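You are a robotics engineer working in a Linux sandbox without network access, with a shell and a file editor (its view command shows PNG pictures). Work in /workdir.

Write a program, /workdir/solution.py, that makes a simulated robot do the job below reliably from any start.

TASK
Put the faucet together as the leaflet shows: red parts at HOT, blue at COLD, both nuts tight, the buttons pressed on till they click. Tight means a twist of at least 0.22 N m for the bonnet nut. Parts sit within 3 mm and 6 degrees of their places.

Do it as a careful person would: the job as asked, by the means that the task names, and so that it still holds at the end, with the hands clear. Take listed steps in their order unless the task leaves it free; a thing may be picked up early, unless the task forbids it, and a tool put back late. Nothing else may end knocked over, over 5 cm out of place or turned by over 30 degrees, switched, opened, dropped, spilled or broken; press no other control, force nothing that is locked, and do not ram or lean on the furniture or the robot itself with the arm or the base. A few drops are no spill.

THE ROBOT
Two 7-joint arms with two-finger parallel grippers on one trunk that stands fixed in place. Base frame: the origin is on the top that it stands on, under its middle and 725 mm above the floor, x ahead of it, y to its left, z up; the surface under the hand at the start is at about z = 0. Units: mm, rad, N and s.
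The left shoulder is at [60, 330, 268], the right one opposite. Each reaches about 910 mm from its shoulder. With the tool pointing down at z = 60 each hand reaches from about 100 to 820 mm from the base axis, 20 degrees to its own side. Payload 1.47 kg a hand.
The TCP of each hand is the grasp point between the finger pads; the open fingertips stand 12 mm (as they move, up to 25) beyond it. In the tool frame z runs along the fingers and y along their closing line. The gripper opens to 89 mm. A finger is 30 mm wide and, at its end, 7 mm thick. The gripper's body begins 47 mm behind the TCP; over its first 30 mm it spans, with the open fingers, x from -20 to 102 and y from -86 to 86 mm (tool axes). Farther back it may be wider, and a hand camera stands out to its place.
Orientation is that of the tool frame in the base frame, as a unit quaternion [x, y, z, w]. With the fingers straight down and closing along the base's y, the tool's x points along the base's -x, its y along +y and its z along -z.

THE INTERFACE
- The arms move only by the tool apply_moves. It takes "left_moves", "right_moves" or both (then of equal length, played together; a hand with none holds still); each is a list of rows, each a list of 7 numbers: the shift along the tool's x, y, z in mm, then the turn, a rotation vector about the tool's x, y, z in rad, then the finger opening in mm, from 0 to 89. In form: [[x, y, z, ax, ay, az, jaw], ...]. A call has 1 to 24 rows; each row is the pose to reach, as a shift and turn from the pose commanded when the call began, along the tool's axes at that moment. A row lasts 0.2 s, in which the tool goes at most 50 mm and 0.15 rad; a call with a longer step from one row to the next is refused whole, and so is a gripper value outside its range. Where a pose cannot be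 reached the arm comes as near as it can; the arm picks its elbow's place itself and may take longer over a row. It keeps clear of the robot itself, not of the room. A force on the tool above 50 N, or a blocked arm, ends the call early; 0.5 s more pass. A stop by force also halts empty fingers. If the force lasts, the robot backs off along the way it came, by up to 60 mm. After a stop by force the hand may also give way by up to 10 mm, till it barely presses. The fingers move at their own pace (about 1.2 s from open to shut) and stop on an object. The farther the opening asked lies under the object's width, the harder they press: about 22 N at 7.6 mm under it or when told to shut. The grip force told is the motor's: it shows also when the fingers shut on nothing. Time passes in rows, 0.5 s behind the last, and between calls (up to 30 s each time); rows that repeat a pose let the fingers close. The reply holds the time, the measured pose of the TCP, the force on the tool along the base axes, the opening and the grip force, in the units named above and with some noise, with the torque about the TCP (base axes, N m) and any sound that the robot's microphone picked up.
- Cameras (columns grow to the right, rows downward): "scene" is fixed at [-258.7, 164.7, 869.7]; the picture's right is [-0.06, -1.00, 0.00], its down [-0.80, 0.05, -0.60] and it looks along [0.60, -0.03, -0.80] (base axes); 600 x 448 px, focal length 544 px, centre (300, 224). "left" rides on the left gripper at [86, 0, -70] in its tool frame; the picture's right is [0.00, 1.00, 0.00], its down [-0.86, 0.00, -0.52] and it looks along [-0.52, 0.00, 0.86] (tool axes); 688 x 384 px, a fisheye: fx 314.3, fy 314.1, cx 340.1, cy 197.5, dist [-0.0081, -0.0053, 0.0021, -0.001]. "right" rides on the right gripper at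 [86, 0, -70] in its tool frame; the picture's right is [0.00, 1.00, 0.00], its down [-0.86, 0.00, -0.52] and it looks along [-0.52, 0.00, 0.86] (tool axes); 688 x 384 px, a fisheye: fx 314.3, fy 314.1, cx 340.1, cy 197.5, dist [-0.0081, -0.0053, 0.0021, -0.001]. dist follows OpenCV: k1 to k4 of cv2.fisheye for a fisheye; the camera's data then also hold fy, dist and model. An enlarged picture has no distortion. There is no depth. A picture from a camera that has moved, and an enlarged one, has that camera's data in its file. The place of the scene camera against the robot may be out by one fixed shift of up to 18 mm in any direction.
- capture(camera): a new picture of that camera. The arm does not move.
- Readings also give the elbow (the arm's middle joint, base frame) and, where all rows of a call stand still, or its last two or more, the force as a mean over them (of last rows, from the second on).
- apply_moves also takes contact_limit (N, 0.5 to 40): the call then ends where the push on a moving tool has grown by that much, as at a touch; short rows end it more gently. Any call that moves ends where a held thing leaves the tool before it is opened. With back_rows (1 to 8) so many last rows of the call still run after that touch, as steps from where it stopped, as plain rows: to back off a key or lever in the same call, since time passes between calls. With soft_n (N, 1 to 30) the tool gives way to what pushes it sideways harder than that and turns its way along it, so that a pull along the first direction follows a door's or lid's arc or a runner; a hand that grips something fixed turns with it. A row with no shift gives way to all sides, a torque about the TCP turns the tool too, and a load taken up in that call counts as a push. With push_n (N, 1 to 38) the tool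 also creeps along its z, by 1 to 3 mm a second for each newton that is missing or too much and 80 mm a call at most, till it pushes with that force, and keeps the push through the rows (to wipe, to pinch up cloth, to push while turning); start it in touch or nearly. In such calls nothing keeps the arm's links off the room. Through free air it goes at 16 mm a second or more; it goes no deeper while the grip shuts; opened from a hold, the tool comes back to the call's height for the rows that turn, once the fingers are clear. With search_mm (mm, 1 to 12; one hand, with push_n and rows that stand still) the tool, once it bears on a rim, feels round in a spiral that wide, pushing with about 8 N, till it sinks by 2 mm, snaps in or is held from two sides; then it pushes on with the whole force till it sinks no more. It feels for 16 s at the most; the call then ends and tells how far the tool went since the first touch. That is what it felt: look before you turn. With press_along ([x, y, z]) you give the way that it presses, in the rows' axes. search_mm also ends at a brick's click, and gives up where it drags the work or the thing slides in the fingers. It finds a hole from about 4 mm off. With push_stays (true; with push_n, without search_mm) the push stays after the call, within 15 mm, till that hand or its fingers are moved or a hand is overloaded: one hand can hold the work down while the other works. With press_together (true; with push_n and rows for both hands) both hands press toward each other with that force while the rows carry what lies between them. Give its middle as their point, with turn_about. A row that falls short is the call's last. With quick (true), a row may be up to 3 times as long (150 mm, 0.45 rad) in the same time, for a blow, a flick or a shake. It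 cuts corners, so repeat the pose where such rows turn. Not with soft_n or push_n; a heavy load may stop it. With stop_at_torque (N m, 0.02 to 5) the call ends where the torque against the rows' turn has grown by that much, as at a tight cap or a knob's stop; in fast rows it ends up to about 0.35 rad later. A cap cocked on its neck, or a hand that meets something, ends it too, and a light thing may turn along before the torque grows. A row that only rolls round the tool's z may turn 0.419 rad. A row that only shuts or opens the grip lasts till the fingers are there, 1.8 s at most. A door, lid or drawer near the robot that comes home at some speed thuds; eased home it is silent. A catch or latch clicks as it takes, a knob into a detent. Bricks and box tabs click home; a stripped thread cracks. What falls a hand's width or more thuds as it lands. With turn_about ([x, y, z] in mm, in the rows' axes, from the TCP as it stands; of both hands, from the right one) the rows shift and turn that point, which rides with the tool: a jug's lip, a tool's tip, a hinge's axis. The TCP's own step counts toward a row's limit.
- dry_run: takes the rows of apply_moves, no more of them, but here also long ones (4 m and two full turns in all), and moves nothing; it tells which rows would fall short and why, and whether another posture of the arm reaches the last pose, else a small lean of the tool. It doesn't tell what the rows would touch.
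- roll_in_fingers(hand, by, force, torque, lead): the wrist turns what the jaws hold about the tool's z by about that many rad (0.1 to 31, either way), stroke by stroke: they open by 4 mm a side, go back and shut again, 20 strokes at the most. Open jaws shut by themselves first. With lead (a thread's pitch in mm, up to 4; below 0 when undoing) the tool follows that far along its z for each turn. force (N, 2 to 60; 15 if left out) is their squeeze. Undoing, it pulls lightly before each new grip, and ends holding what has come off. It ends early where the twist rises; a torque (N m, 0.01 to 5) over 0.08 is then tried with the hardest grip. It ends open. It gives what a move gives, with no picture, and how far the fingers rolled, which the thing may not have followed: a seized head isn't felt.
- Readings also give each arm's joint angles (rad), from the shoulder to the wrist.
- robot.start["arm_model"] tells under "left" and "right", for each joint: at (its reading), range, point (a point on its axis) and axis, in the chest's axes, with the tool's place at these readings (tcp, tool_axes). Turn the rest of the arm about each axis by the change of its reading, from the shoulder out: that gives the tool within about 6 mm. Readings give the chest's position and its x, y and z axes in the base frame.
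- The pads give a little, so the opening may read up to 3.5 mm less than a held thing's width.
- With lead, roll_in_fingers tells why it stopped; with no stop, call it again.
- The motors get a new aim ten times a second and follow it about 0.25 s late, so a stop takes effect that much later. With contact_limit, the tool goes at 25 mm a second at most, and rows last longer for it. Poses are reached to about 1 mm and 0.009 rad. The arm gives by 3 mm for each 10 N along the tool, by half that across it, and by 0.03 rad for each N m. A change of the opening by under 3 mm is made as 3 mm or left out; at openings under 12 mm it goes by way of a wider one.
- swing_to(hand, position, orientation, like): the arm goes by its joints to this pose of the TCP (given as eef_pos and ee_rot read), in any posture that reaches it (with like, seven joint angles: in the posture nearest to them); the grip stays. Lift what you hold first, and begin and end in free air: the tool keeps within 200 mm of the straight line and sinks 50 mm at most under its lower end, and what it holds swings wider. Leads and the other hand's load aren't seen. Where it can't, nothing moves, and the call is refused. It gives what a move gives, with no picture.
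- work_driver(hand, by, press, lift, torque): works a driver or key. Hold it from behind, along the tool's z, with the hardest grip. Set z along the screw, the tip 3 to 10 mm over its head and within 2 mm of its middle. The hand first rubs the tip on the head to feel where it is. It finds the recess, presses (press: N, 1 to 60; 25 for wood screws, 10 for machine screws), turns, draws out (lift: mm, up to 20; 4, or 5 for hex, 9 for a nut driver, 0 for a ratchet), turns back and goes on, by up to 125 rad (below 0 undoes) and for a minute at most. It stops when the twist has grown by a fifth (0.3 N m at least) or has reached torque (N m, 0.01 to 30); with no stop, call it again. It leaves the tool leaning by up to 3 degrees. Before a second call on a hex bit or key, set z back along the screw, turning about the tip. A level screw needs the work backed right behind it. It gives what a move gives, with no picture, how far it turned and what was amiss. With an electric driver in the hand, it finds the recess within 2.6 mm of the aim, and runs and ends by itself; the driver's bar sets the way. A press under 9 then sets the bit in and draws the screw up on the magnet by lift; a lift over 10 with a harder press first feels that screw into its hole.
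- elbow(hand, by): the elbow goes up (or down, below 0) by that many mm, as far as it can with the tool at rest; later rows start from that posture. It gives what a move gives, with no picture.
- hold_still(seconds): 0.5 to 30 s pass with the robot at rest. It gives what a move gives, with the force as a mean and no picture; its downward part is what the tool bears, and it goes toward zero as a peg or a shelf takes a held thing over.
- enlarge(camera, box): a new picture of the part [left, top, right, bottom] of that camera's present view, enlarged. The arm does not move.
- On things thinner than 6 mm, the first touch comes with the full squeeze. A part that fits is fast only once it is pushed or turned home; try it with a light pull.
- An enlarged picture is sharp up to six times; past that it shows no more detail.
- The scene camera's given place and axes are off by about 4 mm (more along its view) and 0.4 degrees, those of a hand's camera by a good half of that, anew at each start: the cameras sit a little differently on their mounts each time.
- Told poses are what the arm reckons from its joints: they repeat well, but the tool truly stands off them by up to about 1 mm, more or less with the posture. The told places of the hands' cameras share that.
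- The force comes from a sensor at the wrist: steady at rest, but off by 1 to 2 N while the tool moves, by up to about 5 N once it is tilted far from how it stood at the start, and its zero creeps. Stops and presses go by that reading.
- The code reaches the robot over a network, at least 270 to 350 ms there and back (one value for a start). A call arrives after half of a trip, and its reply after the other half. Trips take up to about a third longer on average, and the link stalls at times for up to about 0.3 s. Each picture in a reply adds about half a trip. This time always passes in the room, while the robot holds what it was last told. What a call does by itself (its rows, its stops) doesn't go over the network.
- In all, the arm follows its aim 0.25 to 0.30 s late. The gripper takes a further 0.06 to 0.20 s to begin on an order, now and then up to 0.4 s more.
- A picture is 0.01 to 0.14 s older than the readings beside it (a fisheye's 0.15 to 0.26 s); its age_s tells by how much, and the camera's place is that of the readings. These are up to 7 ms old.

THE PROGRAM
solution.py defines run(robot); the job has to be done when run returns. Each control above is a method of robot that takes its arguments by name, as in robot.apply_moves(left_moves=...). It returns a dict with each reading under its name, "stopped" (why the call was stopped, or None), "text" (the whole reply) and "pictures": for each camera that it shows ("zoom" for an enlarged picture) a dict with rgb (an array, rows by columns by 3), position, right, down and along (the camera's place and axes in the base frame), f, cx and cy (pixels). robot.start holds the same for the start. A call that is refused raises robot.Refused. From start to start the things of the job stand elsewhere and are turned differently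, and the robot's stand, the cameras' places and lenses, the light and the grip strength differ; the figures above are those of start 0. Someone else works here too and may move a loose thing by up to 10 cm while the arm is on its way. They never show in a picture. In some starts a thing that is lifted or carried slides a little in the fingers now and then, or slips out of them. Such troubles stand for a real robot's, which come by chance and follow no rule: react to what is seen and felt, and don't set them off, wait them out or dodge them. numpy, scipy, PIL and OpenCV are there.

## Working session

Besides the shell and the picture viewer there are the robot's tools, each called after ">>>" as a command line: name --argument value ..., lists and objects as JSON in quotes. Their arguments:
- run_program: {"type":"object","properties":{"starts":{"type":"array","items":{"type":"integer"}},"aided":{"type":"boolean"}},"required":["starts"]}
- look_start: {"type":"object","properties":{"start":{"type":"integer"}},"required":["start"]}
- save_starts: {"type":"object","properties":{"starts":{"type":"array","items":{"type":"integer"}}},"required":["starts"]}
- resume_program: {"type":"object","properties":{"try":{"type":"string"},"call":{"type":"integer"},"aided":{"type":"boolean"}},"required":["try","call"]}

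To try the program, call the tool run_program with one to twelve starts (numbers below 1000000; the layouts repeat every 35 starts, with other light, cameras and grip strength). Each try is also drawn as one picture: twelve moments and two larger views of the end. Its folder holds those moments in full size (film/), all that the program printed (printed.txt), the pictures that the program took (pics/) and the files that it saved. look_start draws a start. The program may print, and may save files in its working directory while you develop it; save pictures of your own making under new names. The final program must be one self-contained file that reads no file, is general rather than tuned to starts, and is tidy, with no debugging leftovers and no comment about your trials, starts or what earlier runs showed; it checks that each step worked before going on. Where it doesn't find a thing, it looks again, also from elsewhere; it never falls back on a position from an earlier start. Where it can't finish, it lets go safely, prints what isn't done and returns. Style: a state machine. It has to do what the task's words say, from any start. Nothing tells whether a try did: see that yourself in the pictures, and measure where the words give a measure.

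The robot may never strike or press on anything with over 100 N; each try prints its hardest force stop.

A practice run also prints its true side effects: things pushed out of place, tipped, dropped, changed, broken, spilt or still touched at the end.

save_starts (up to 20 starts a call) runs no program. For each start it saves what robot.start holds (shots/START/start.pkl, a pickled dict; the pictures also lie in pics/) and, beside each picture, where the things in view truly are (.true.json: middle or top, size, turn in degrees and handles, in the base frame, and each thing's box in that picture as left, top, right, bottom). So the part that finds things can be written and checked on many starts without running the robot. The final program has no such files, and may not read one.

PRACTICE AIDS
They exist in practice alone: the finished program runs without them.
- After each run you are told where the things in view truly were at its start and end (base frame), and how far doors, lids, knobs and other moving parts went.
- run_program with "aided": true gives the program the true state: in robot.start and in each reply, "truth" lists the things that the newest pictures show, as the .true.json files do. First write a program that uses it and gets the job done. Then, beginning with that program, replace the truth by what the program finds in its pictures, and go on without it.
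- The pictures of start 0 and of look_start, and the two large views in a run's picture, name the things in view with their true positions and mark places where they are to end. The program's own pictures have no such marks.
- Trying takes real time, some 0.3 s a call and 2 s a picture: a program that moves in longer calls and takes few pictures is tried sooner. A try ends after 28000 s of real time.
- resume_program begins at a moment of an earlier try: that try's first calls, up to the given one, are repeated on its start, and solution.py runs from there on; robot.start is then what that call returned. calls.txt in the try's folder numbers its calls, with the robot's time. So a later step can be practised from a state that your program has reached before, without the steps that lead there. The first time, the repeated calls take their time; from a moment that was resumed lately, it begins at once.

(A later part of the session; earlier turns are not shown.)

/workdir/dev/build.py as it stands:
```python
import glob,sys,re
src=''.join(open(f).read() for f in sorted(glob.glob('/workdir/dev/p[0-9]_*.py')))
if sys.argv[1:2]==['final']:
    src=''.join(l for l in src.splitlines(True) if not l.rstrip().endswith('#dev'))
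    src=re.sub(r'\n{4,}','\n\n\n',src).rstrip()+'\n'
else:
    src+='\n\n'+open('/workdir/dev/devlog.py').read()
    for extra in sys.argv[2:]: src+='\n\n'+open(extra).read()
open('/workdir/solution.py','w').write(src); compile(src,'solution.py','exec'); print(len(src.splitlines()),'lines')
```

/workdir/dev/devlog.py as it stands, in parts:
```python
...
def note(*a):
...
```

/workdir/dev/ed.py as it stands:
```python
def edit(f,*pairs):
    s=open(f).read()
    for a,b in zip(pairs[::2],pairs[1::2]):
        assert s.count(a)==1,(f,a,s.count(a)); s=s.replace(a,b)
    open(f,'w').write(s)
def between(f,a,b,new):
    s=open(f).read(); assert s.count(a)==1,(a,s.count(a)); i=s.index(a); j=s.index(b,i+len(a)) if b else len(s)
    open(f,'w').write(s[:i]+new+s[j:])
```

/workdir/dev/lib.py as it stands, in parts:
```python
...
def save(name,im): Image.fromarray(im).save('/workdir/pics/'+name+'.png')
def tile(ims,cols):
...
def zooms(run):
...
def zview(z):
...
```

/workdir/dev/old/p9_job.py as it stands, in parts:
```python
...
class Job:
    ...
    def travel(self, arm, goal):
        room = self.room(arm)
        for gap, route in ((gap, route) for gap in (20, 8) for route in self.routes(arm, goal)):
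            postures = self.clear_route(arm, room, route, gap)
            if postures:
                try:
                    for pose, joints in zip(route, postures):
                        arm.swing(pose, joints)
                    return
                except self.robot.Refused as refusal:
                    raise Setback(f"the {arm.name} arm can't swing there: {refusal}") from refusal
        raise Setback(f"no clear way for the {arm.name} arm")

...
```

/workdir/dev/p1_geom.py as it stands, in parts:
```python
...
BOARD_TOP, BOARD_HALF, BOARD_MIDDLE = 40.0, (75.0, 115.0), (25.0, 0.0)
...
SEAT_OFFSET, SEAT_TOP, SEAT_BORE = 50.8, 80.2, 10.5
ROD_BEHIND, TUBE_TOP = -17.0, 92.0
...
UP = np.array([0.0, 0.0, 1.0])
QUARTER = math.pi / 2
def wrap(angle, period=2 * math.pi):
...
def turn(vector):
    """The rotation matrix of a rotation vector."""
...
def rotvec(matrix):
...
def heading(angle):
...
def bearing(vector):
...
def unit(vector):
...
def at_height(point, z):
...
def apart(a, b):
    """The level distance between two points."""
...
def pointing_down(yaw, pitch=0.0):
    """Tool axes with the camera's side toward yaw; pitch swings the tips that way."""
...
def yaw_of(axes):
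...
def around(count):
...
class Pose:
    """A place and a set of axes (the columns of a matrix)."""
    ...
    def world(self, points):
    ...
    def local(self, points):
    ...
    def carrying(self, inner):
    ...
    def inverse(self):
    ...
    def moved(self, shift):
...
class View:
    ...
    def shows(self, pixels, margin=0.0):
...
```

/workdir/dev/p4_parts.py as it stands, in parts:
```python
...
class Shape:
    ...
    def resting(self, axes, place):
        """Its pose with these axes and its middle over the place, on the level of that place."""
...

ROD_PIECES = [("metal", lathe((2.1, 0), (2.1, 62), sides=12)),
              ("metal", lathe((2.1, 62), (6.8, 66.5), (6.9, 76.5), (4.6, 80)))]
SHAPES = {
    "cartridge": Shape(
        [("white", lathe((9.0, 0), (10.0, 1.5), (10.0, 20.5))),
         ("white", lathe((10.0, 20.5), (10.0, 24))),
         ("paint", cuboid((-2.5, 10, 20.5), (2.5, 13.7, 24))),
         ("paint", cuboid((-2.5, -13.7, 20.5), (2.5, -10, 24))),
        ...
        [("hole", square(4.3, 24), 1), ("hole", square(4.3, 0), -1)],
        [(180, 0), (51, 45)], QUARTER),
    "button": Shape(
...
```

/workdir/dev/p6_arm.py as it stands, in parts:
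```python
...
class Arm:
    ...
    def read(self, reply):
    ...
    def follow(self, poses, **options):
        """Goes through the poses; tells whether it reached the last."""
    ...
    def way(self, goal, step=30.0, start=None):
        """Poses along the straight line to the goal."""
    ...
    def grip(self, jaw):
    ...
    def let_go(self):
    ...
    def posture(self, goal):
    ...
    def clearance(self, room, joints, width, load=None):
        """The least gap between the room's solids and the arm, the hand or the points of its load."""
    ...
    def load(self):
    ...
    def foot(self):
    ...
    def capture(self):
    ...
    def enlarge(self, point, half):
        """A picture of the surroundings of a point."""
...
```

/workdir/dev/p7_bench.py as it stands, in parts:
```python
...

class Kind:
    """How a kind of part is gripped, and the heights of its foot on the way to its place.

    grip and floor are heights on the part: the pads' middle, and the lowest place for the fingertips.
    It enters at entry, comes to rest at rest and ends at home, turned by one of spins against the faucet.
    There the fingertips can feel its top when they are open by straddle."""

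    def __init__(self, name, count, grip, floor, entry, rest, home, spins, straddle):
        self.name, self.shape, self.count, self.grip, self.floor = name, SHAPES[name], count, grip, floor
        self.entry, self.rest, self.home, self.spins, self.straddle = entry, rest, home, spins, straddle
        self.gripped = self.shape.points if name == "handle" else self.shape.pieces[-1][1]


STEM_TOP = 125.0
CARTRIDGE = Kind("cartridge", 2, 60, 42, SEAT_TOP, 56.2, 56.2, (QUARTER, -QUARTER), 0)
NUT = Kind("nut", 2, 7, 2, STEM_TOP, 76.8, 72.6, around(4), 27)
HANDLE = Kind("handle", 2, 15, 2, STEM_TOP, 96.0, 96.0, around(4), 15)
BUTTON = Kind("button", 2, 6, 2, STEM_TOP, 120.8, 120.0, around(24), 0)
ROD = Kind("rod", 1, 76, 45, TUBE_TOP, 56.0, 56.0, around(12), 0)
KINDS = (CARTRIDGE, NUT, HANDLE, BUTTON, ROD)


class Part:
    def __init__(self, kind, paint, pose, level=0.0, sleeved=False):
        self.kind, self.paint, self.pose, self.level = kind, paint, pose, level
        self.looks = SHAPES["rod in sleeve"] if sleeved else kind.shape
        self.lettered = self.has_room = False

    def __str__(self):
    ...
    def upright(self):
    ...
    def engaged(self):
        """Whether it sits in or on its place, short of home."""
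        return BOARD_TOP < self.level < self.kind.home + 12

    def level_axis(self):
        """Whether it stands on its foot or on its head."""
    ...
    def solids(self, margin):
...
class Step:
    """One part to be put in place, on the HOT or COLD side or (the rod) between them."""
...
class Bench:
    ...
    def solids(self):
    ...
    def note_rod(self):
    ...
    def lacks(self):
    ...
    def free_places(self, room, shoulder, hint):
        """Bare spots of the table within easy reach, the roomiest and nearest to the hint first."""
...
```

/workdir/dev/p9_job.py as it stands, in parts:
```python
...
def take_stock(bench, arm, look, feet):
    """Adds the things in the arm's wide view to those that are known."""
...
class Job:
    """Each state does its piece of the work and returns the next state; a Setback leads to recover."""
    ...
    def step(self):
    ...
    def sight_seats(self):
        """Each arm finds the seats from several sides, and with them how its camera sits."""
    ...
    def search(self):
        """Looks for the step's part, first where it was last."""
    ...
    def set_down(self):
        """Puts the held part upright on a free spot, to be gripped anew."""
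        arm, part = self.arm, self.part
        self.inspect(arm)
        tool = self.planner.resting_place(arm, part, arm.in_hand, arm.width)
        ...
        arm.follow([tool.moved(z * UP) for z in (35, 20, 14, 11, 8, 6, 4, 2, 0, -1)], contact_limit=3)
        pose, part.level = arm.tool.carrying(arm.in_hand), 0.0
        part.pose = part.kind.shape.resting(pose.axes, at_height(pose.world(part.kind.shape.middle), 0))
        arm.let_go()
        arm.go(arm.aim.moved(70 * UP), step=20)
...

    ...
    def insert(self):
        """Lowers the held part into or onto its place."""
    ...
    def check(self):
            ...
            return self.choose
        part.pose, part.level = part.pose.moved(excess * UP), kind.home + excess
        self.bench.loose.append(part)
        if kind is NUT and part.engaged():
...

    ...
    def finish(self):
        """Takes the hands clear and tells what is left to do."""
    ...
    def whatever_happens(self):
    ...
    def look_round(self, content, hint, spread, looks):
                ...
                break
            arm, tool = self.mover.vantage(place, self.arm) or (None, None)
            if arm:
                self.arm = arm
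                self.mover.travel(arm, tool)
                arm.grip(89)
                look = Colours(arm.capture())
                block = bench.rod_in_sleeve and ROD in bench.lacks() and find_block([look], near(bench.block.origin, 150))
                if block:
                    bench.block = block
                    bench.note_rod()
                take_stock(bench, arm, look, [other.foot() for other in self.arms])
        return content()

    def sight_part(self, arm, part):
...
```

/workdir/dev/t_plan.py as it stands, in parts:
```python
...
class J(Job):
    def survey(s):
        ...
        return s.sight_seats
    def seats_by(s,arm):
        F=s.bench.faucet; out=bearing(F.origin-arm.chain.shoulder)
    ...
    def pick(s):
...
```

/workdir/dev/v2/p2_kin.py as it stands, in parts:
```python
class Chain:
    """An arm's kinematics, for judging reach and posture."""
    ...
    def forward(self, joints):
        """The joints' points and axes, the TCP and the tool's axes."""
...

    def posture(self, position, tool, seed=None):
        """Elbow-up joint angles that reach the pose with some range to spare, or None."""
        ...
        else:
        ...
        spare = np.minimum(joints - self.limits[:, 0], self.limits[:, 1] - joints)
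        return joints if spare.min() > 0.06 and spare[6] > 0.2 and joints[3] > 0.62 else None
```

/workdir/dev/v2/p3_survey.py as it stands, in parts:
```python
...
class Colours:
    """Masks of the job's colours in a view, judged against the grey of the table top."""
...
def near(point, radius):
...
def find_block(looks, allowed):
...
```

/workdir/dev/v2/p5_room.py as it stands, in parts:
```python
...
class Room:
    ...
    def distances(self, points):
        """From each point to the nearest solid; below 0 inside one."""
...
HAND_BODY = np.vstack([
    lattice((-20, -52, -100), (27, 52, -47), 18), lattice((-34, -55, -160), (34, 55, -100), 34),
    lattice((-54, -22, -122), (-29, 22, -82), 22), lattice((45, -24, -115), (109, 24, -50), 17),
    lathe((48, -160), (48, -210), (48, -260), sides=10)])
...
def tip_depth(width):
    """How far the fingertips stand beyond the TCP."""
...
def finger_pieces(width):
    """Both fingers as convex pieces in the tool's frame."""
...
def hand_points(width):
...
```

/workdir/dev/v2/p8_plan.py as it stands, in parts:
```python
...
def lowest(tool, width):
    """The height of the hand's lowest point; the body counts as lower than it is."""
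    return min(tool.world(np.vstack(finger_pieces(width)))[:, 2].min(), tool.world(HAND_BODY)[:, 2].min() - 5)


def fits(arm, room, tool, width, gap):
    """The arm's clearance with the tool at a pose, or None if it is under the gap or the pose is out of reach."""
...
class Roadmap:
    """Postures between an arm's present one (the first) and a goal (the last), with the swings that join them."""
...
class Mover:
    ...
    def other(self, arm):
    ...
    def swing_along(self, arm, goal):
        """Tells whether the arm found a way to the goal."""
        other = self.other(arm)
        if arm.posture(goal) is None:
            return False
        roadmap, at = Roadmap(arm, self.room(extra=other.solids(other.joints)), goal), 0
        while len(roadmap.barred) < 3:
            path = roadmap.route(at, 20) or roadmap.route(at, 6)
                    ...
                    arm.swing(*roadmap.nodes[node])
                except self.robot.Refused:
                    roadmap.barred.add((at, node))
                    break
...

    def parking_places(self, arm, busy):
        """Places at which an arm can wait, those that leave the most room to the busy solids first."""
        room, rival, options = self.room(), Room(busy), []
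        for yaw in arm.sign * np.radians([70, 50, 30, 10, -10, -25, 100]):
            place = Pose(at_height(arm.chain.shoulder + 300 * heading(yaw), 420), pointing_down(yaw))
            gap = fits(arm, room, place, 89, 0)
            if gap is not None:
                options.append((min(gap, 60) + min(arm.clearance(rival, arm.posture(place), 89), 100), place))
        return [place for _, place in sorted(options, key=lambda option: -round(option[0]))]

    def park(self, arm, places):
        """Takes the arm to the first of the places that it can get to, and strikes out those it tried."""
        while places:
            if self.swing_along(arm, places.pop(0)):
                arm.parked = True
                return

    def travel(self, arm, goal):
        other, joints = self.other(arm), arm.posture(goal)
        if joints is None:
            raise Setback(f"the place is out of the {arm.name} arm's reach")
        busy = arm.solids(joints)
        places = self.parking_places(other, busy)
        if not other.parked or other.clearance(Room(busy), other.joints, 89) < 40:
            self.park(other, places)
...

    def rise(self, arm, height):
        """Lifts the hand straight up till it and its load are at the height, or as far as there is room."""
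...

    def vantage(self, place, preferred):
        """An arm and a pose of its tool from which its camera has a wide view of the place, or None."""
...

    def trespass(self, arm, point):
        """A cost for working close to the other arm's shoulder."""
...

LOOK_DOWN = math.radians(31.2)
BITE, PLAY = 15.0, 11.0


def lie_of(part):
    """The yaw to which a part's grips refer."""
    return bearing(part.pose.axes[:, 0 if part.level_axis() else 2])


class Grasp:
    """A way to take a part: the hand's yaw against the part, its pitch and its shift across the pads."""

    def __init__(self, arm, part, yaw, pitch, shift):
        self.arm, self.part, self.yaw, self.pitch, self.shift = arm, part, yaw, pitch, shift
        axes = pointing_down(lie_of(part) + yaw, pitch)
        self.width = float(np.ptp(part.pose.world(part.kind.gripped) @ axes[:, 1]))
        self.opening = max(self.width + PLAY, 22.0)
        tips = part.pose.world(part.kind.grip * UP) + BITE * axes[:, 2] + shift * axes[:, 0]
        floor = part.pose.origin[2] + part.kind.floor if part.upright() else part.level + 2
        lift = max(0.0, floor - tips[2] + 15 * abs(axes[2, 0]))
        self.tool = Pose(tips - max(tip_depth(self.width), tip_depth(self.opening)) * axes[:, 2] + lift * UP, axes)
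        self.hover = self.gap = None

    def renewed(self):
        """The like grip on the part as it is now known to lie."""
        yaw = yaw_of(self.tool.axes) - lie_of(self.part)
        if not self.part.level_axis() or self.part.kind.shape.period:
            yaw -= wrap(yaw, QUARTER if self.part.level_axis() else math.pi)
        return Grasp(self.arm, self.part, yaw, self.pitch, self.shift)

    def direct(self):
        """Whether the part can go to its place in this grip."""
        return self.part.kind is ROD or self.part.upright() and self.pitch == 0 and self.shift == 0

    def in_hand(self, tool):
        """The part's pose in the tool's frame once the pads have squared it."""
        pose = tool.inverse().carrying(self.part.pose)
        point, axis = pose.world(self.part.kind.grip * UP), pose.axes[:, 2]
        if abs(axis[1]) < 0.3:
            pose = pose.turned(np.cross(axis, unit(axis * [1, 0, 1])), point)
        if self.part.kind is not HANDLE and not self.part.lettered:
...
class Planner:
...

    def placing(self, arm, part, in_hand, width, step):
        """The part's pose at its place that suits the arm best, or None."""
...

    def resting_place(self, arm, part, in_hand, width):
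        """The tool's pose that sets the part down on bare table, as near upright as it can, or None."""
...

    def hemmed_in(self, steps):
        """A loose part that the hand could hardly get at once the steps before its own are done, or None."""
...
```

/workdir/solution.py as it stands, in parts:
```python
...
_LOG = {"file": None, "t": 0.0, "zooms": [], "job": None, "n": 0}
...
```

```bash
cd /workdir/dev; cat > t_ref.py <<'E'
from lib import *
import re
s=pickle.load(open('/workdir/shots/0/start.pkl','rb'))
ch={n:Chain(s['arm_model'][n],np.array(s['chest position'],float),g) for n,g in(('left',1),('right',-1))}
print(ch['left'].limits.T, ch['left'].points)
rows=[];seen=set()
for f in sorted(glob.glob('/workdir/runs/01[0-3]_*/log.txt')):
    L=open(f).read().splitlines()[:2500]
    for a,b in zip(L,L[1:]):
        m=re.search(r'swing (\w+) \[([^\]]*)\] \[([^\]]*)\]',a)
        if m:
            p=np.array(m[2].split(),float); y,t=np.radians(np.array(m[3].split(),float)); ok='->' in b[:14]
            key=(f,m[1],m[2],ok)
            if key in seen: continue
            seen.add(key)
            c=ch[m[1]]; q=c.posture(p,pointing_down(y,t))
            if q is None: continue
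            P=c.forward(q)[0]
            rows.append((ok,apart(P[5],c.shoulder),apart(p,c.shoulder),q[3],f.split('/')[-2],m[1],p,np.degrees([y,t]),q))
print('refused')
for r in rows:
    if not r[0]: print('%.0f %.0f q4 %.2f'%r[1:4],*r[4:8])
print('accepted nearest')
for r in sorted([r for r in rows if r[0]],key=lambda r:r[1])[:14]: print('%.0f %.0f q4 %.2f'%r[1:4],*r[4:8])
E
OMP_NUM_THREADS=1 timeout 300 python3 t_ref.py | cut -c1-170 | head -80
```

```text
[[-3.05 -2.02 -3.05 -0.05 -3.05 -1.66 -3.05]
 [ 3.05  2.06  3.05  3.16  3.05  3.11  3.05]] [[ 60.1 330.  268. ]
 [ 60.1 330.  268. ]
 [-64.8 435.3 511.3]
 [-25.9 414.9 540.1]
 [268.  246.1 632. ]
 [268.  246.1 632. ]
 [333.  206.7 535. ]]
refused
500 576 q4 1.63 010_start17 right [193.42 230.27 200.  ] [75.  0.]
500 576 q4 1.76 010_start17 right [193.42 230.27  92.05] [195.   0.]
500 576 q4 1.76 010_start17 right [193.42 230.27  92.09] [-45.   0.]
495 571 q4 1.61 010_start17 right [194.97 224.48 224.05] [105.   0.]
375 555 q4 2.25 010_start17 right [182.61 211.55 200.  ] [60. 30.]
500 576 q4 1.63 011_start17 right [193. 230. 200.] [-57.3   0. ]
465 541 q4 1.80 011_start17 right [170. 200. 200.] [-57.3   0. ]
432 508 q4 1.94 011_start17 right [150. 170. 200.] [-57.3   0. ]
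540 616 q4 1.41 011_start17 right [200. 270. 200.] [-57.3   0. ]
435 372 q4 2.06 012_start0 left [414.47 442.68 117.22] [-75.96  87.24]
424 372 q4 2.11 012_start0 left [414.47 442.68 240.  ] [-75.96  87.24]
224 300 q4 1.98 013_start10 right [ 162.71 -612.01  420.  ] [-70.   0.]
204 280 q4 1.86 013_start10 right [ 240.08 -544.59  460.  ] [-49.97   0.  ]
224 300 q4 1.98 013_start10 right [ 252.94 -559.91  420.  ] [-50.   0.]
457 533 q4 1.96 013_start11 left [ 135.34 -197.49   92.13] [-60.   0.]
418 494 q4 1.94 013_start12 right [400.33  28.77 230.  ] [-88.47   0.  ]
61 164 q4 2.95 013_start5 right [ 206.12 -256.33  234.86] [80.92 31.2 ]
224 300 q4 1.98 013_start6 right [ 252.74 -559.71  420.  ] [-50.   0.]
accepted nearest
32 157 q4 2.87 012_start0 right [ 204.35 -268.35  310.  ] [23. 30.]
61 254 q4 3.10 013_start13 left [245.29 156.44 235.8 ] [-43.04  31.2 ]
61 164 q4 2.71 013_start5 right [ 206.12 -256.33  310.  ] [80.92 31.2 ]
62 164 q4 2.29 013_start5 right [ 206.12 -256.33  430.  ] [80.92 31.2 ]
67 260 q4 3.09 013_start13 left [214.18 120.89 235.8 ] [-53.52  31.2 ]
69 262 q4 3.09 013_start6 right [ 315.96 -384.91  235.03] [-12.   31.2]
89 282 q4 3.06 013_start6 right [ 322.09 -226.11  235.03] [21.71 31.2 ]
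116 309 q4 3.00 013_start6 right [ 321.32 -164.19  235.03] [32.47 31.2 ]
126 319 q4 2.98 013_start6 right [ 379.32 -317.99  235.03] [ 2.24 31.2 ]
127 209 q4 2.78 012_start0 right [  47.39 -121.6   240.  ] [17.16 15.  ]
132 213 q4 2.77 012_start0 right [  44.1 -117.9  240. ] [17.18 15.01]
144 220 q4 2.99 013_start3 left [179.04 145.26 136.  ] [-72.16   0.  ]
151 228 q4 3.05 013_start7 right [ 287.69 -324.53   89.5 ] [-13.41   0.  ]
158 234 q4 2.95 013_start13 left [236.79 176.49 136.  ] [255.77   0.  ]
```

```bash
cd /workdir/dev; mkdir -p v3; cp p[0-9]_*.py v3/; cat > /tmp/e.py <<'E'
import sys; sys.path.insert(0,'/workdir/dev')
from ed import *
edit('p2_kin.py' if 'def posture' in open('p2_kin.py').read() else 'p1_geom.py',
'''        return joints if spare.min() > 0.06 and spare[6] > 0.2 and joints[3] > 0.62 else None
''','''        cramped = apart(points[5], self.shoulder) < 115
        return joints if spare.min() > 0.06 and spare[6] > 0.2 and joints[3] > 0.62 and not cramped else None
''')
f='p8_plan.py'
edit(f,'''    return min(tool.world(np.vstack(finger_pieces(width)))[:, 2].min(), tool.world(HAND_BODY)[:, 2].min() - 5)
''','''    heights = tool.world(hand_points(round(width)))[:, 2]
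    return min(heights.min(), heights[-len(HAND_BODY):].min() - 5)
''',
'''        other = self.other(arm)
        if arm.posture(goal) is None:
            return False
        roadmap, at = Roadmap(arm, self.room(extra=other.solids(other.joints)), goal), 0
''','''        other, joints = self.other(arm), arm.posture(goal)
        rival = other.solids(other.joints)
        if joints is None or arm.clearance(Room(rival), joints, arm.width) < -10:
            return False
        roadmap, at = Roadmap(arm, self.room(extra=rival), goal), 0
''',
'''                except self.robot.Refused:
''','''                except self.robot.Refused as refusal:
                    note("refused", str(refusal)[:300])  #dev
''')
between(f,'    def parking_places(self','    def travel(self','''    def parking_places(self, arm, busy):
        """Yields places at which an arm can wait, first those that leave the most room to the busy solids."""
        room, rival, options = self.room(), Room(busy), []
        for (radius, z), yaw in itertools.product(((300, 420), (400, 480), (520, 480)), (30, 50, 70, 10, -10, -25, -50, 100)):
            yaw = arm.sign * math.radians(yaw)
            place = Pose(at_height(arm.chain.shoulder + radius * heading(yaw), z), pointing_down(yaw))
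            gap = fits(arm, room, place, 89, 0)
            if gap is not None:
                options.append((min(gap, 60) + min(arm.clearance(rival, arm.posture(place), 89), 130), place))
        yield from (place for _, place in sorted(options, key=lambda option: -round(option[0])))

    def park(self, arm, places):
        """Takes the arm to the first of the next few places that it can get to."""
        if any(self.swing_along(arm, place) for place in itertools.islice(places, 5)):
            arm.parked = True

''')
between(f,'    def vantage(self','    def trespass(self','''    def vantages(self, place, preferred):
        """Yields arms with poses of their tools from which their cameras have a wide view of the place."""
        room, options, given = self.room(), [], []
        for arm in self.arms:
            outward = bearing(place - arm.chain.shoulder)
            for yaw, lean, distance in itertools.product(outward + around(8), (0.0, 0.3, 0.55), (340, 430)):
                axes = pointing_down(yaw, LOOK_DOWN + lean)
                origin = place - distance * axes @ arm.mount.axes[:, 2] - axes @ arm.mount.origin
                cost = 3 * lean + distance / 200 + 0.1 * abs(wrap(yaw - outward)) + 0.3 * (arm is not preferred)
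                options.append((cost + self.trespass(arm, origin) / 20, arm, Pose(origin, axes)))
        for _, arm, tool in sorted(options, key=lambda option: option[0]):
            if all(np.linalg.norm(tool.origin - origin) > 80 for origin in given) and fits(arm, room, tool, 89, 30):
                given.append(tool.origin)
                yield arm, tool

''')
between(f,'LOOK_DOWN = math','    def placing(self','''LOOK_DOWN = math.radians(31.2)
PLAY = 11.0


def lie_of(part):
    """The yaw to which a part's grips refer."""
    return bearing(part.pose.axes[:, 0 if part.level_axis() else 2])


class Grasp:
    """A way to take a part: the hand's yaw against the part, its pitch and its shift across the pads.

    The fingertips reach beyond the gripped point by bite."""

    def __init__(self, arm, part, yaw, pitch, shift):
        self.arm, self.part, self.yaw, self.pitch, self.shift = arm, part, yaw, pitch, shift
        kind, axes = part.kind, pointing_down(lie_of(part) + yaw, pitch)
        self.lengthwise = abs(axes[:, 1] @ part.pose.axes[:, 2]) > 0.5
        self.point = kind.shape.middle if self.lengthwise else kind.grip * UP
        self.width = float(np.ptp(part.pose.world(kind.shape.points if self.lengthwise else kind.gripped) @ axes[:, 1]))
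        self.opening = float(np.clip(self.width + PLAY, 22, 89))
        middle = part.pose.world(self.point) + shift * axes[:, 0]
        floor = part.pose.origin[2] + kind.floor if part.upright() else part.level + 1.6
        self.bite = min(15 if part.upright() else 7, (middle[2] - 15 * abs(axes[2, 0]) - floor) / -axes[2, 2])
        self.tool = Pose(middle + (self.bite - max(tip_depth(self.width), tip_depth(self.opening))) * axes[:, 2], axes)
        self.hover = self.gap = None

    def renewed(self):
        """The like grip on the part as it is now known to lie."""
        yaw = yaw_of(self.tool.axes) - lie_of(self.part)
        if not self.part.level_axis() or self.part.kind.shape.period:
            yaw -= wrap(yaw, QUARTER)
        return Grasp(self.arm, self.part, yaw, self.pitch, self.shift)

    def direct(self):
        """Whether the part can go to its place in this grip."""
        if self.part.kind is ROD:
            return self.part.pose.axes[:, 2] @ self.tool.axes[:, 2] < -0.7
        return self.part.upright() and self.pitch == 0 and self.shift == 0

    def in_hand(self, tool):
        """The part's pose in the tool's frame once the pads have squared it."""
        pose = tool.inverse().carrying(self.part.pose)
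        point, axis = pose.world(self.point), pose.axes[:, 2]
        if not self.lengthwise:
            pose = pose.turned(np.cross(axis, unit(axis * [1, 0, 1])), point)
            if self.part.kind is not HANDLE and not self.part.lettered:
                pose = pose.turned(wrap(bearing(pose.axes[1]), QUARTER) * pose.axes[:, 2], point)
        return pose.moved([0, -point[1], 0])

    def approach(self, room, least):
        """Finds a straight way in from free air that keeps at least that gap; tells whether there is one."""
        self.hover, self.gap = None, fits(self.arm, room, self.tool, self.opening, least)
        if self.gap is None or lowest(self.tool, self.width) < self.part.level * (self.part.level <= BOARD_TOP) + 1.2:
            return False
        start, self.gap = self.gap, least
        load = self.part.pose.world(self.part.kind.shape.points[::3])
        for lean in dict.fromkeys((self.pitch / 2, self.pitch, 0.0, self.pitch + 0.35, self.pitch - 0.35)):
            back, gap = -pointing_down(yaw_of(self.tool.axes), lean)[:, 2], start
            drawn, lifted = (min(room.distances(load + z * way).min() for z in (10, 25, 45, 70)) for way in (back, UP))
            for distance in range(22, 200, 22) if drawn >= min(lifted, 5) - 0.5 else ():
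                pose = self.tool.moved(distance * back)
                gap = min(gap, fits(self.arm, room, pose, self.opening, self.gap) or -np.inf)
                if gap <= self.gap:
                    break
                if distance > 150 or distance > 60 and room.distances(pose.world(hand_points(round(self.opening)))).min() > 20:
                    self.hover, self.gap = pose, gap
                    break
            if self.hover is not None and (self.gap > min(start - 1, 6) or self.part.level > 0):
                break
        return self.hover is not None


def grasps(arm, part):
    yaws = around(24 if part.level_axis() and not part.kind.shape.period else 4)
    if part.engaged() or part.looks is not part.kind.shape:
        slants = [(0, 0)]
    elif part.upright():
        slants = itertools.product((0, 8, -8, 15, -15, 30, -30, 45, 60), (0, 7, -7, 11, -11))
    else:
        slants = itertools.product(range(-35, 70, 5), (0, 6, -6, 11, -11))
    options = [Grasp(arm, part, yaw, math.radians(pitch), shift) for pitch, shift in slants for yaw in yaws]
    return [grasp for grasp in options if grasp.bite > 0.5]


def attitudes(part, in_hand, width):
    """Ways to set a held part down at the origin, as (cost, tool's pose), the best first.

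    The hand turns it about the closing line: upright, or so far that it falls upright; from its
    head onto its side; or not at all. Where the hand would meet the table, the part has a way to fall."""
    kind, axis, closing = part.kind, part.pose.axes[:, 2], part.pose.axes @ in_hand.axes[1]
    tilt = math.atan2(np.cross(UP, axis) @ closing, axis[2])
    goals = [(tilt, 60)]
    if abs(axis @ closing) < 0.5:
        goals += [(share * kind.tipping, 8 * abs(share)) for share in (0, 0.5, -0.5, 1, -1) if kind.tipping]
        goals += [(side * (QUARTER + extra), 30 + 60 * extra) for side in (1, -1) for extra in (0, 0.15)
                  if abs(tilt) > 2.2 or kind is ROD and part.upright()]
    options = []
    for goal, cost in goals:
        tool = kind.shape.resting(turn((goal - tilt) * closing) @ part.pose.axes, np.zeros(3)).carrying(in_hand.inverse())
        fall = max(0.0, 1.5 - lowest(tool, width))
        if tool.axes[2, 2] < -0.1:
            options.append((cost + 1.5 * fall + 80 * (fall > (2 if kind is CARTRIDGE else 7)), tool.moved(fall * UP)))
    return sorted(options, key=lambda option: option[0])


class Planner:
    """Finds grips that lead on to the part's place, or to a spot on the table where it can be gripped anew."""

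    def __init__(self, mover):
        self.mover, self.bench = mover, mover.bench

    def best_grasp(self, parts, step, busy_arm, least, extra=()):
        """The handiest grip on one of the parts; without a step, one for moving it aside."""
        options = []
        for part, arm in itertools.product(parts, self.mover.arms):
            room, place = self.mover.room(part, extra), part.pose.origin
            base = 3 * (arm is not busy_arm) + 40 * (not part.upright()) + self.mover.trespass(arm, place)
            base += 0.01 * abs(apart(place, arm.chain.shoulder) - 430)
            for grasp in grasps(arm, part):
                cost = base + 30 * (not grasp.direct()) + 12 * abs(grasp.pitch) + 0.3 * abs(grasp.shift)
                cost += 2 * max(0.0, 4 - grasp.bite) + 10 * grasp.lengthwise
                cost += 1.5 * abs(wrap(yaw_of(grasp.tool.axes) - bearing(place - arm.chain.shoulder)))
                cost += sum(20 + 30 * (np.linalg.norm(rotvec(failed.tool.axes.T @ grasp.tool.axes)) < 0.4)
                            for failed in (step.shunned if step else ())
                            if failed.arm is arm and apart(failed.tool.origin, place) < 60)
                options.append((cost, grasp, room))
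        best, lowest_cost = None, np.inf
        for cost, grasp, room in sorted(options, key=lambda option: option[0]):
            if cost >= lowest_cost:
                break
            ways = [] if step and grasp.direct() else attitudes(grasp.part, grasp.in_hand(grasp.tool), grasp.width)
            cost += ways[0][0] if ways else 0
            if cost < lowest_cost and grasp.approach(room, least):
                cost += 40 * math.exp(-grasp.gap / 5)
                if cost < lowest_cost and self.leads_on(grasp, step):
                    best, lowest_cost = grasp, cost
        note("grasp", best and (best.arm.name, str(best.part), best.tool.origin, np.degrees([yaw_of(best.tool.axes), best.pitch]), best.shift, round(float(best.gap), 1), round(float(best.bite), 1), round(float(lowest_cost))))  #dev
        return best

    def leads_on(self, grasp, step):
        hold = grasp.arm, grasp.part, grasp.in_hand(grasp.tool), grasp.width
        return (self.placing(*hold, step) if step and grasp.direct() else self.resting_place(*hold, 10)) is not None

''')
between(f,'    def resting_place(self','    def hemmed_in(self','''    def resting_place(self, arm, part, in_hand, width, latitude=np.inf):
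        """The tool's pose that sets the part down on bare table, costing at most latitude over the best way."""
        room, ways = self.mover.room(part), attitudes(part, in_hand, width)
        places = self.bench.free_places(room, arm.chain.shoulder, part.middle())
        for cost, tool in ways:
            for place, change in itertools.product(places * (cost <= ways[0][0] + latitude), sorted(wrap(around(8)), key=abs)):
                facing = bearing(place - arm.chain.shoulder) - yaw_of(tool.axes)
                turned = tool.turned((facing + change) * UP, np.zeros(3)).moved(place)
                if all(fits(arm, room, turned.moved(z * UP), width + PLAY, 12) is not None for z in (0, 60)):
                    return turned
        return None

''')
f='p7_bench.py'
between(f,'class Kind:','KINDS = (','''class Kind:
    """How a kind of part is gripped, and the heights of its foot on the way to its place.

    grip and floor are heights on the part: the pads' middle, and the lowest place for the fingertips.
    Let go at a tilt of up to tipping, it falls upright. It enters its place at entry, comes to rest at
    rest and ends at home, turned by one of spins against the faucet. There the fingertips can feel its
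    top when they are open by straddle."""

    def __init__(self, name, count, *, grip, floor, tipping, entry, rest, home, spins, straddle=0):
        self.name, self.shape, self.count = name, SHAPES[name], count
        self.grip, self.floor, self.tipping = grip, floor, tipping
        self.entry, self.rest, self.home, self.spins, self.straddle = entry, rest, home, spins, straddle
        self.gripped = self.shape.points if name == "handle" else self.shape.pieces[-1][1]


STEM_TOP = 125.0
CARTRIDGE = Kind("cartridge", 2, grip=60, floor=42, tipping=0.06,
                 entry=SEAT_TOP, rest=56.2, home=56.2, spins=(QUARTER, -QUARTER))
NUT = Kind("nut", 2, grip=7, floor=2, tipping=0.7, entry=STEM_TOP, rest=76.8, home=72.6, spins=around(4), straddle=27)
HANDLE = Kind("handle", 2, grip=15, floor=2, tipping=0.35, entry=STEM_TOP, rest=96, home=96, spins=around(4), straddle=15)
BUTTON = Kind("button", 2, grip=6, floor=2, tipping=0.55, entry=STEM_TOP, rest=120.8, home=120, spins=around(24))
ROD = Kind("rod", 1, grip=76, floor=45, tipping=0, entry=TUBE_TOP, rest=56, home=56, spins=around(12))
''')
edit(f,'''    def __init__(self, kind, paint, pose, level=0.0, sleeved=False):''','''    def __init__(self, kind, paint, pose, level=0.0, sleeved=False):''',
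'''        self.lettered = self.has_room = False
''','''        self.lettered = self.has_room = self.mounted = False
''',
'''        return BOARD_TOP < self.level < self.kind.home + 12
''','''        return self.mounted and self.level < self.kind.home + 12
''')
f='p9_job.py'
edit(f,'''            arm, tool = self.mover.vantage(place, self.arm) or (None, None)
            if arm:
                self.arm = arm
                self.mover.travel(arm, tool)
                arm.grip(89)
                look = Colours(arm.capture())
                block = bench.rod_in_sleeve and ROD in bench.lacks() and find_block([look], near(bench.block.origin, 150))
                if block:
                    bench.block = block
                    bench.note_rod()
                take_stock(bench, arm, look, [other.foot() for other in self.arms])
        return content()
''','''            for self.arm, tool in itertools.islice(self.mover.vantages(place, self.arm), 3):
                with contextlib.suppress(Setback):
                    self.mover.travel(self.arm, tool)
                    self.look(self.arm)
                    break
        return content()

    def look(self, arm):
        """Takes stock of what the arm's camera shows."""
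        bench = self.bench
        arm.grip(89)
        look = Colours(arm.capture())
        block = bench.rod_in_sleeve and ROD in bench.lacks() and find_block([look], near(bench.block.origin, 150))
        if block:
            bench.block = block
            bench.note_rod()
        take_stock(bench, arm, look, [other.foot() for other in self.arms])
''',
'''        pose, part.level = arm.tool.carrying(arm.in_hand), 0.0
        part.pose = part.kind.shape.resting(pose.axes, at_height(pose.world(part.kind.shape.middle), 0))
''','''        pose, part.level, part.mounted = arm.tool.carrying(arm.in_hand), 0.0, False
        if pose.tilt() < part.kind.tipping + 0.1:
            pose = pose.turned(unit(np.cross(pose.axes[:, 2], UP) + 1e-9) * pose.tilt(), pose.world(part.kind.shape.middle))
        part.pose = part.kind.shape.resting(pose.axes, at_height(pose.world(part.kind.shape.middle), 0))
''',
'''        part.pose, part.level = part.pose.moved(excess * UP), kind.home + excess
''','''        part.pose, part.level, part.mounted = part.pose.moved(excess * UP), kind.home + excess, True
''')
E
python3 /tmp/e.py; grep -n "BITE\|righted" p*.py; cat > t_rests.py <<'E'
from lib import *
from scipy.spatial import ConvexHull
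# stable rests from the hull, for a few assumed centres of mass
for name,coms in (('handle',(12,13.5)),('cartridge',(22,28,33)),('nut',(7,9)),('button',(6,)),('rod',(50,62))):
    P=SHAPES[name].points; H=ConvexHull(P)
    for c in coms:
        com=c*UP; out={}
        for s,e in zip(H.simplices,H.equations):
            n=e[:3]; d=-(e[:3]@com+e[3]); foot=com+d*n; A=P[s]
            w=np.linalg.lstsq(np.vstack([A.T,np.ones(3)]),np.append(foot,1),rcond=None)[0]
            if w.min()>-1e-6: out[(round(math.degrees(math.acos(np.clip(-n[2],-1,1)))),round(math.degrees(bearing(n))%90/15)*15%90 if SHAPES[name].period else 0)]=round(d,1)
        print(name,c,sorted(out.items()))
E
python3 t_rests.py | cut -c1-400
```

```text
handle 12 [((0, 0), np.float64(12.0)), ((47, 45), np.float64(16.9)), ((90, 0), np.float64(28.0)), ((101, 45), np.float64(22.9)), ((180, 0), np.float64(12.0))]
handle 13.5 [((0, 0), np.float64(13.5)), ((47, 45), np.float64(17.9)), ((90, 0), np.float64(28.0)), ((101, 45), np.float64(22.6)), ((180, 0), np.float64(10.5))]
cartridge 22 [((0, 0), np.float64(22.0)), ((79, 0), np.float64(13.7)), ((80, 0), np.float64(13.3)), ((80, 15), np.float64(13.3)), ((80, 30), np.float64(13.3)), ((80, 45), np.float64(13.3)), ((80, 60), np.float64(13.3)), ((80, 75), np.float64(13.3)), ((87, 0), np.float64(13.8)), ((180, 0), np.float64(47.0))]
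cartridge 28 [((0, 0), np.float64(28.0)), ((102, 15), np.float64(13.2)), ((102, 30), np.float64(13.2)), ((102, 45), np.float64(13.2)), ((102, 60), np.float64(13.2)), ((102, 75), np.float64(13.2)), ((103, 0), np.float64(13.1)), ((104, 0), np.float64(13.1)), ((180, 0), np.float64(41.0))]
cartridge 33 [((0, 0), np.float64(33.0)), ((102, 15), np.float64(12.1)), ((102, 30), np.float64(12.2)), ((102, 45), np.float64(12.2)), ((102, 60), np.float64(12.2)), ((102, 75), np.float64(12.1)), ((103, 0), np.float64(12.0)), ((104, 0), np.float64(11.9)), ((180, 0), np.float64(36.0))]
nut 7 [((0, 0), np.float64(7.0)), ((90, 0), np.float64(19.1)), ((180, 0), np.float64(7.3))]
nut 9 [((0, 0), np.float64(9.0)), ((90, 0), np.float64(19.1)), ((180, 0), np.float64(5.3))]
button 6 [((0, 0), np.float64(6.0)), ((91, 0), np.float64(9.3)), ((128, 0), np.float64(9.6)), ((180, 0), np.float64(6.3))]
rod 50 [((0, 0), np.float64(50.0)), ((86, 0), np.float64(5.6)), ((180, 0), np.float64(30.0))]
rod 62 [((0, 0), np.float64(62.0)), ((86, 0), np.float64(6.4)), ((180, 0), np.float64(18.0))]
```

```bash
cd /workdir/dev; cat > /tmp/a.py <<'E'
import sys; sys.path.insert(0,'/workdir/dev')
from lib import *
ims=[]
for k in (1,4,7,9,11,6):
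    Z=[z for z in zooms('013_start%d'%k) if z['held'] and z['held'][0]=='handle' and z['tool'].origin[2]>150]
    v,h=zview(Z[0]); ims.append(cv2.resize(v.rgb,(420,420),interpolation=cv2.INTER_AREA))
save('z',tile(ims,3))
E
python3 /tmp/a.py
```

```text
(no output)
```

View /workdir/pics/z.png

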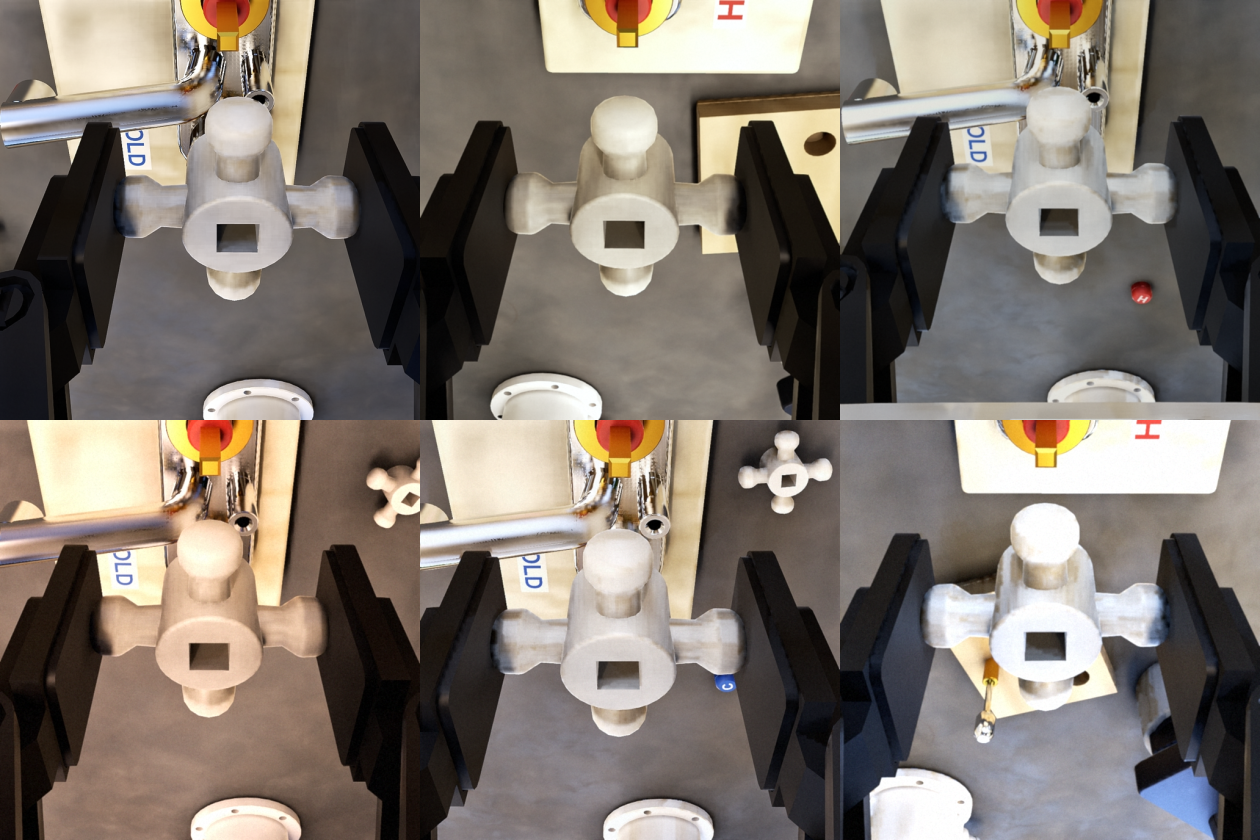

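```bash
cd /workdir/dev; python3 - <<'E'
from ed import *
edit('p4_parts.py' if 'ROD_PIECES = ' in open('p4_parts.py').read() else 'p2_kin.py','[(180, 0), (51, 45)], QUARTER)','[(180, 0), (48, 45), (101, 45), (90, 0)], QUARTER)')
E
cat > x_drop.py <<'E'
def run(robot):
    job = Job(robot); job.survey()
    for _ in range(3):
        try: job.sight_seats(); break
        except Setback as e: note("SETBACK", e)
    bench = job.bench; rng = np.random.default_rng(int(abs(bench.block.origin[0]) * 7 + abs(bench.block.origin[1])))
    rec = dict(faucet=(bench.faucet.origin, bench.faucet.yaw), block=(bench.block.origin, bench.block.yaw), leaflet=(bench.leaflet.origin, bench.leaflet.yaw), drops=[])
    parts = list(bench.loose); rng.shuffle(parts)
    def things():
        T = robot.capture(camera="scene").get("truth", [])
        return T
    for part in parts:
        try:
            step = Step(part.kind, int(rng.choice([1, -1])) * (part.kind is not ROD), "HOT"); step.paint = part.paint
            job.steps.insert(0, step)
            job.grasp = job.planner.best_grasp([part], step, job.arm, 1.5)
            if job.grasp is None: continue
            job.pick(); arm = job.arm
            f = rng.choice([rng.uniform(0, 1), rng.uniform(.6, 1), 1.0], p=[.4, .4, .2])
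            seat = step.place(arm.faucet, 0); here = arm.tool.origin
            goal = Pose(at_height(here + f * (at_height(seat, here[2]) - here), max(here[2], 188 + 15 + (60 if part.kind in (CARTRIDGE, ROD) else 0))), arm.aim.axes)
            for k in range(8):
                g = goal.turned(k * math.pi / 4 * UP, goal.origin)
                if fits(arm, job.mover.room(), g, 60, 10): break
            else: g = arm.aim
            job.mover.travel(arm, g)
            arm.held = None; arm.jaw = min(89., arm.width + 12)
            d = unit(at_height(seat - here, 0) + 1e-3) * (rng.uniform(0, 35) if f < 1 else 0)
            arm.follow([g.moved(d * k) for k in (-1, -1, -.5, .5, 1.5)] if f < 1 else [g])
            note("DROPPED", part, g.origin, f)
            robot.hold_still(seconds=2)
            job.mover.rise(arm, 260)
            at = at_height(g.origin, 0)
            for a, tool in itertools.islice(job.mover.vantages(at, arm), 1):
                job.mover.travel(a, tool); a.grip(89)
                r = robot.capture(camera=a.name); T = r.get("truth", [])
                key = {"cartridge": "cartridge", "nut": "nut", "handle": "handle", "button": "button", "rod": "rod"}[part.kind.name]
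                known = [p.middle() for p in bench.loose] + [np.array(d["centre"]) for d in rec["drops"] if d["centre"] is not None]
                mine = [t for t in T + things() if key in t["name"] and (part.paint or "") in t["name"] and all(np.linalg.norm(t["centre"] - p) > 8 for p in known)]
                t = min(mine, key=lambda t: apart(t["centre"], at)) if mine else None
                note("LANDED", part, t and (t["centre"], t["tilt"], t["yaw"], bench.faucet.local(t["centre"]), apart(t["centre"], at)))
                entry = dict(kind=part.kind.name, paint=part.paint, centre=t and t["centre"], truth=t, all=T, at=at, wide=r["pictures"][a.name], arm=a.name, tool=(a.tool.origin, a.tool.axes), err=a.mount_error, zoom=None)
                if t:
                    a.enlarge(np.array(t["centre"], float), 90 if part.kind is ROD else 62); entry["zoom"] = _LOG["n"]
                rec["drops"].append(entry); pickle.dump(rec, open("drops.pkl", "wb"))
        except (Setback, robot.Refused) as e:
            note("SETBACK", e)
            if job.arm and job.arm.held:
                with job.whatever_happens(): job.arm.let_go()
            with job.whatever_happens(): job.mover.rise(job.arm, 200)
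    job.finish()
E
sed -i 's/^    def seats_by(s,arm):/    def seats_by(s,arm):/' t_plan.py; (OMP_NUM_THREADS=1 timeout 500 python3 t_plan.py 0 1 2 3 4 5 6 7 8 9 > /tmp/o1 2>&1 & OMP_NUM_THREADS=1 timeout 500 python3 t_plan.py 10 11 12 13 14 15 16 17 18 19 > /tmp/o2 2>&1; wait); cat /tmp/o1 /tmp/o2 | grep -v "put together" | cut -c1-200 | head -60
```

```text
0 Rc(25) Lc p-20 s-11(16) Lc(92) Ln(44) Ln(16) Lh p8 s-11(8) Lh(84) Rh p30 s0(11) Rh(39) Lb(64) Lb(14) Lr(25) sim 522 swings 48 cpu 10 
1 Rc(3) Rc(44) Rn(24) Rn(16) Rh(8) Rh(2) Rb(2) Rb(25) Lr(25) sim 444 swings 37 cpu 8 
2 Rb p8 s0(8) Rc(24) Rc(36) Rn(69) Rn(35) Rh(86) Rh(21) Rb(61) Rb(21) Rr(25) sim 473 swings 42 cpu 8 
3 Rc(10) Lc(40) Rn(24) Rn(88) Rh(34) Rh p-15 s0(18) Rh(62) Rb(13) Rb(102) Rr(25) sim 471 swings 41 cpu 7 
4 Rc(24) Rc(46) Rn(102) Rn(95) Rh(33) Rh p-15 s0(25) Rh(53) Rb(41) Rb(40) Rr(25) sim 464 swings 41 cpu 11 
5 Rc(6) Lc(25) Rn(71) Rn(25) Rh(28) Rh(8) Rb(38) Rb(95) Rr(25) sim 462 swings 41 cpu 7 
6 Lc(5) Lc(30) Rn(27) Ln(2) Rh(25) Rh(26) Rb(9) Rb(105) Rr(25) sim 461 swings 41 cpu 10 
7 Rc(30) Rc(38) Rn(5) Ln(5) Lh(51) Rh(55) Lb(83) Lb(19) Lr(25) sim 463 swings 40 cpu 8 
8 Lc(78) Lc(54) Ln(21) Ln p-8 s11(8) Ln(67) Lh(23) Lh(55) Lb(21) Lb(96) Lr(25) sim 474 swings 41 cpu 9 
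9 Lc(43) Lc(30) Ln(5) Rn p-30 s-7(6) Rn(38) Rh(17) Rh(9) Rb(11) Rb(26) Lr(25) sim 477 swings 45 cpu 10 
10 Lc(35) Lc(5) Rn(31) Rn(41) Rh(29) Rh(7) Rb(27) Rb(82) Rr(25) sim 445 swings 39 cpu 7 
11 Lc(83) Lc(20) Ln(31) Ln(29) Lh(13) Lh p8 s0(10) Lh(61) Lb(23) Lb(71) Lr(25) sim 464 swings 40 cpu 7 
12 Rc(35) Lc(5) Rn(70) Rn(82) Rh(24) Rh p30 s0(57) Rh(67) Rb(34) Lb(51) Lr(25) sim 465 swings 42 cpu 7 
13 Lc(26) Lc(20) Ln(21) Rn(23) Rh(14) Rh(4) Rb(11) Rb(32) Lr(25) sim 456 swings 39 cpu 7 
14 Rc(31) Rc(39) Rn(40) Rn(52) Rh(93) Rh p8 s0(21) Rh(91) Rb(19) Rb(71) Rr(25) sim 461 swings 39 cpu 7 
15 Lc(22) Lc(94) Ln(26) Rn(38) Rh(27) Rh(55) Rb(24) Lb(95) Lr(25) sim 455 swings 42 cpu 8 
16 Rb p0 s7(5) Rc(44) Rc(7) Rn(44) Rn(81) Rh(103) Rh p-30 s0(12) Rh(63) Rb(86) Rb(79) Rr(25) sim 493 swings 45 cpu 9 
17 Rc(45) Rc(26) Rn(9) Rn(36) Rh(35) Rh(44) Rb(26) Rb(68) Lr(25) sim 452 swings 41 cpu 8 
18 Lc(30) Lc(21) Ln(14) Ln(5) Lh(60) Rh(32) Rb(15) Rb(31) Lr(25) sim 467 swings 41 cpu 12 
19 Lc(34) Lc(17) Ln(18) Ln p-30 s-11(15) Ln(70) Lh(38) Lh p8 s-11(9) Lh(40) Lb(46) Lb(36) Lr(25) sim 492 swings 43 cpu 10 
```

```bash
cd /workdir/dev; python3 build.py dev x_drop.py
```

```text
2147 lines
```

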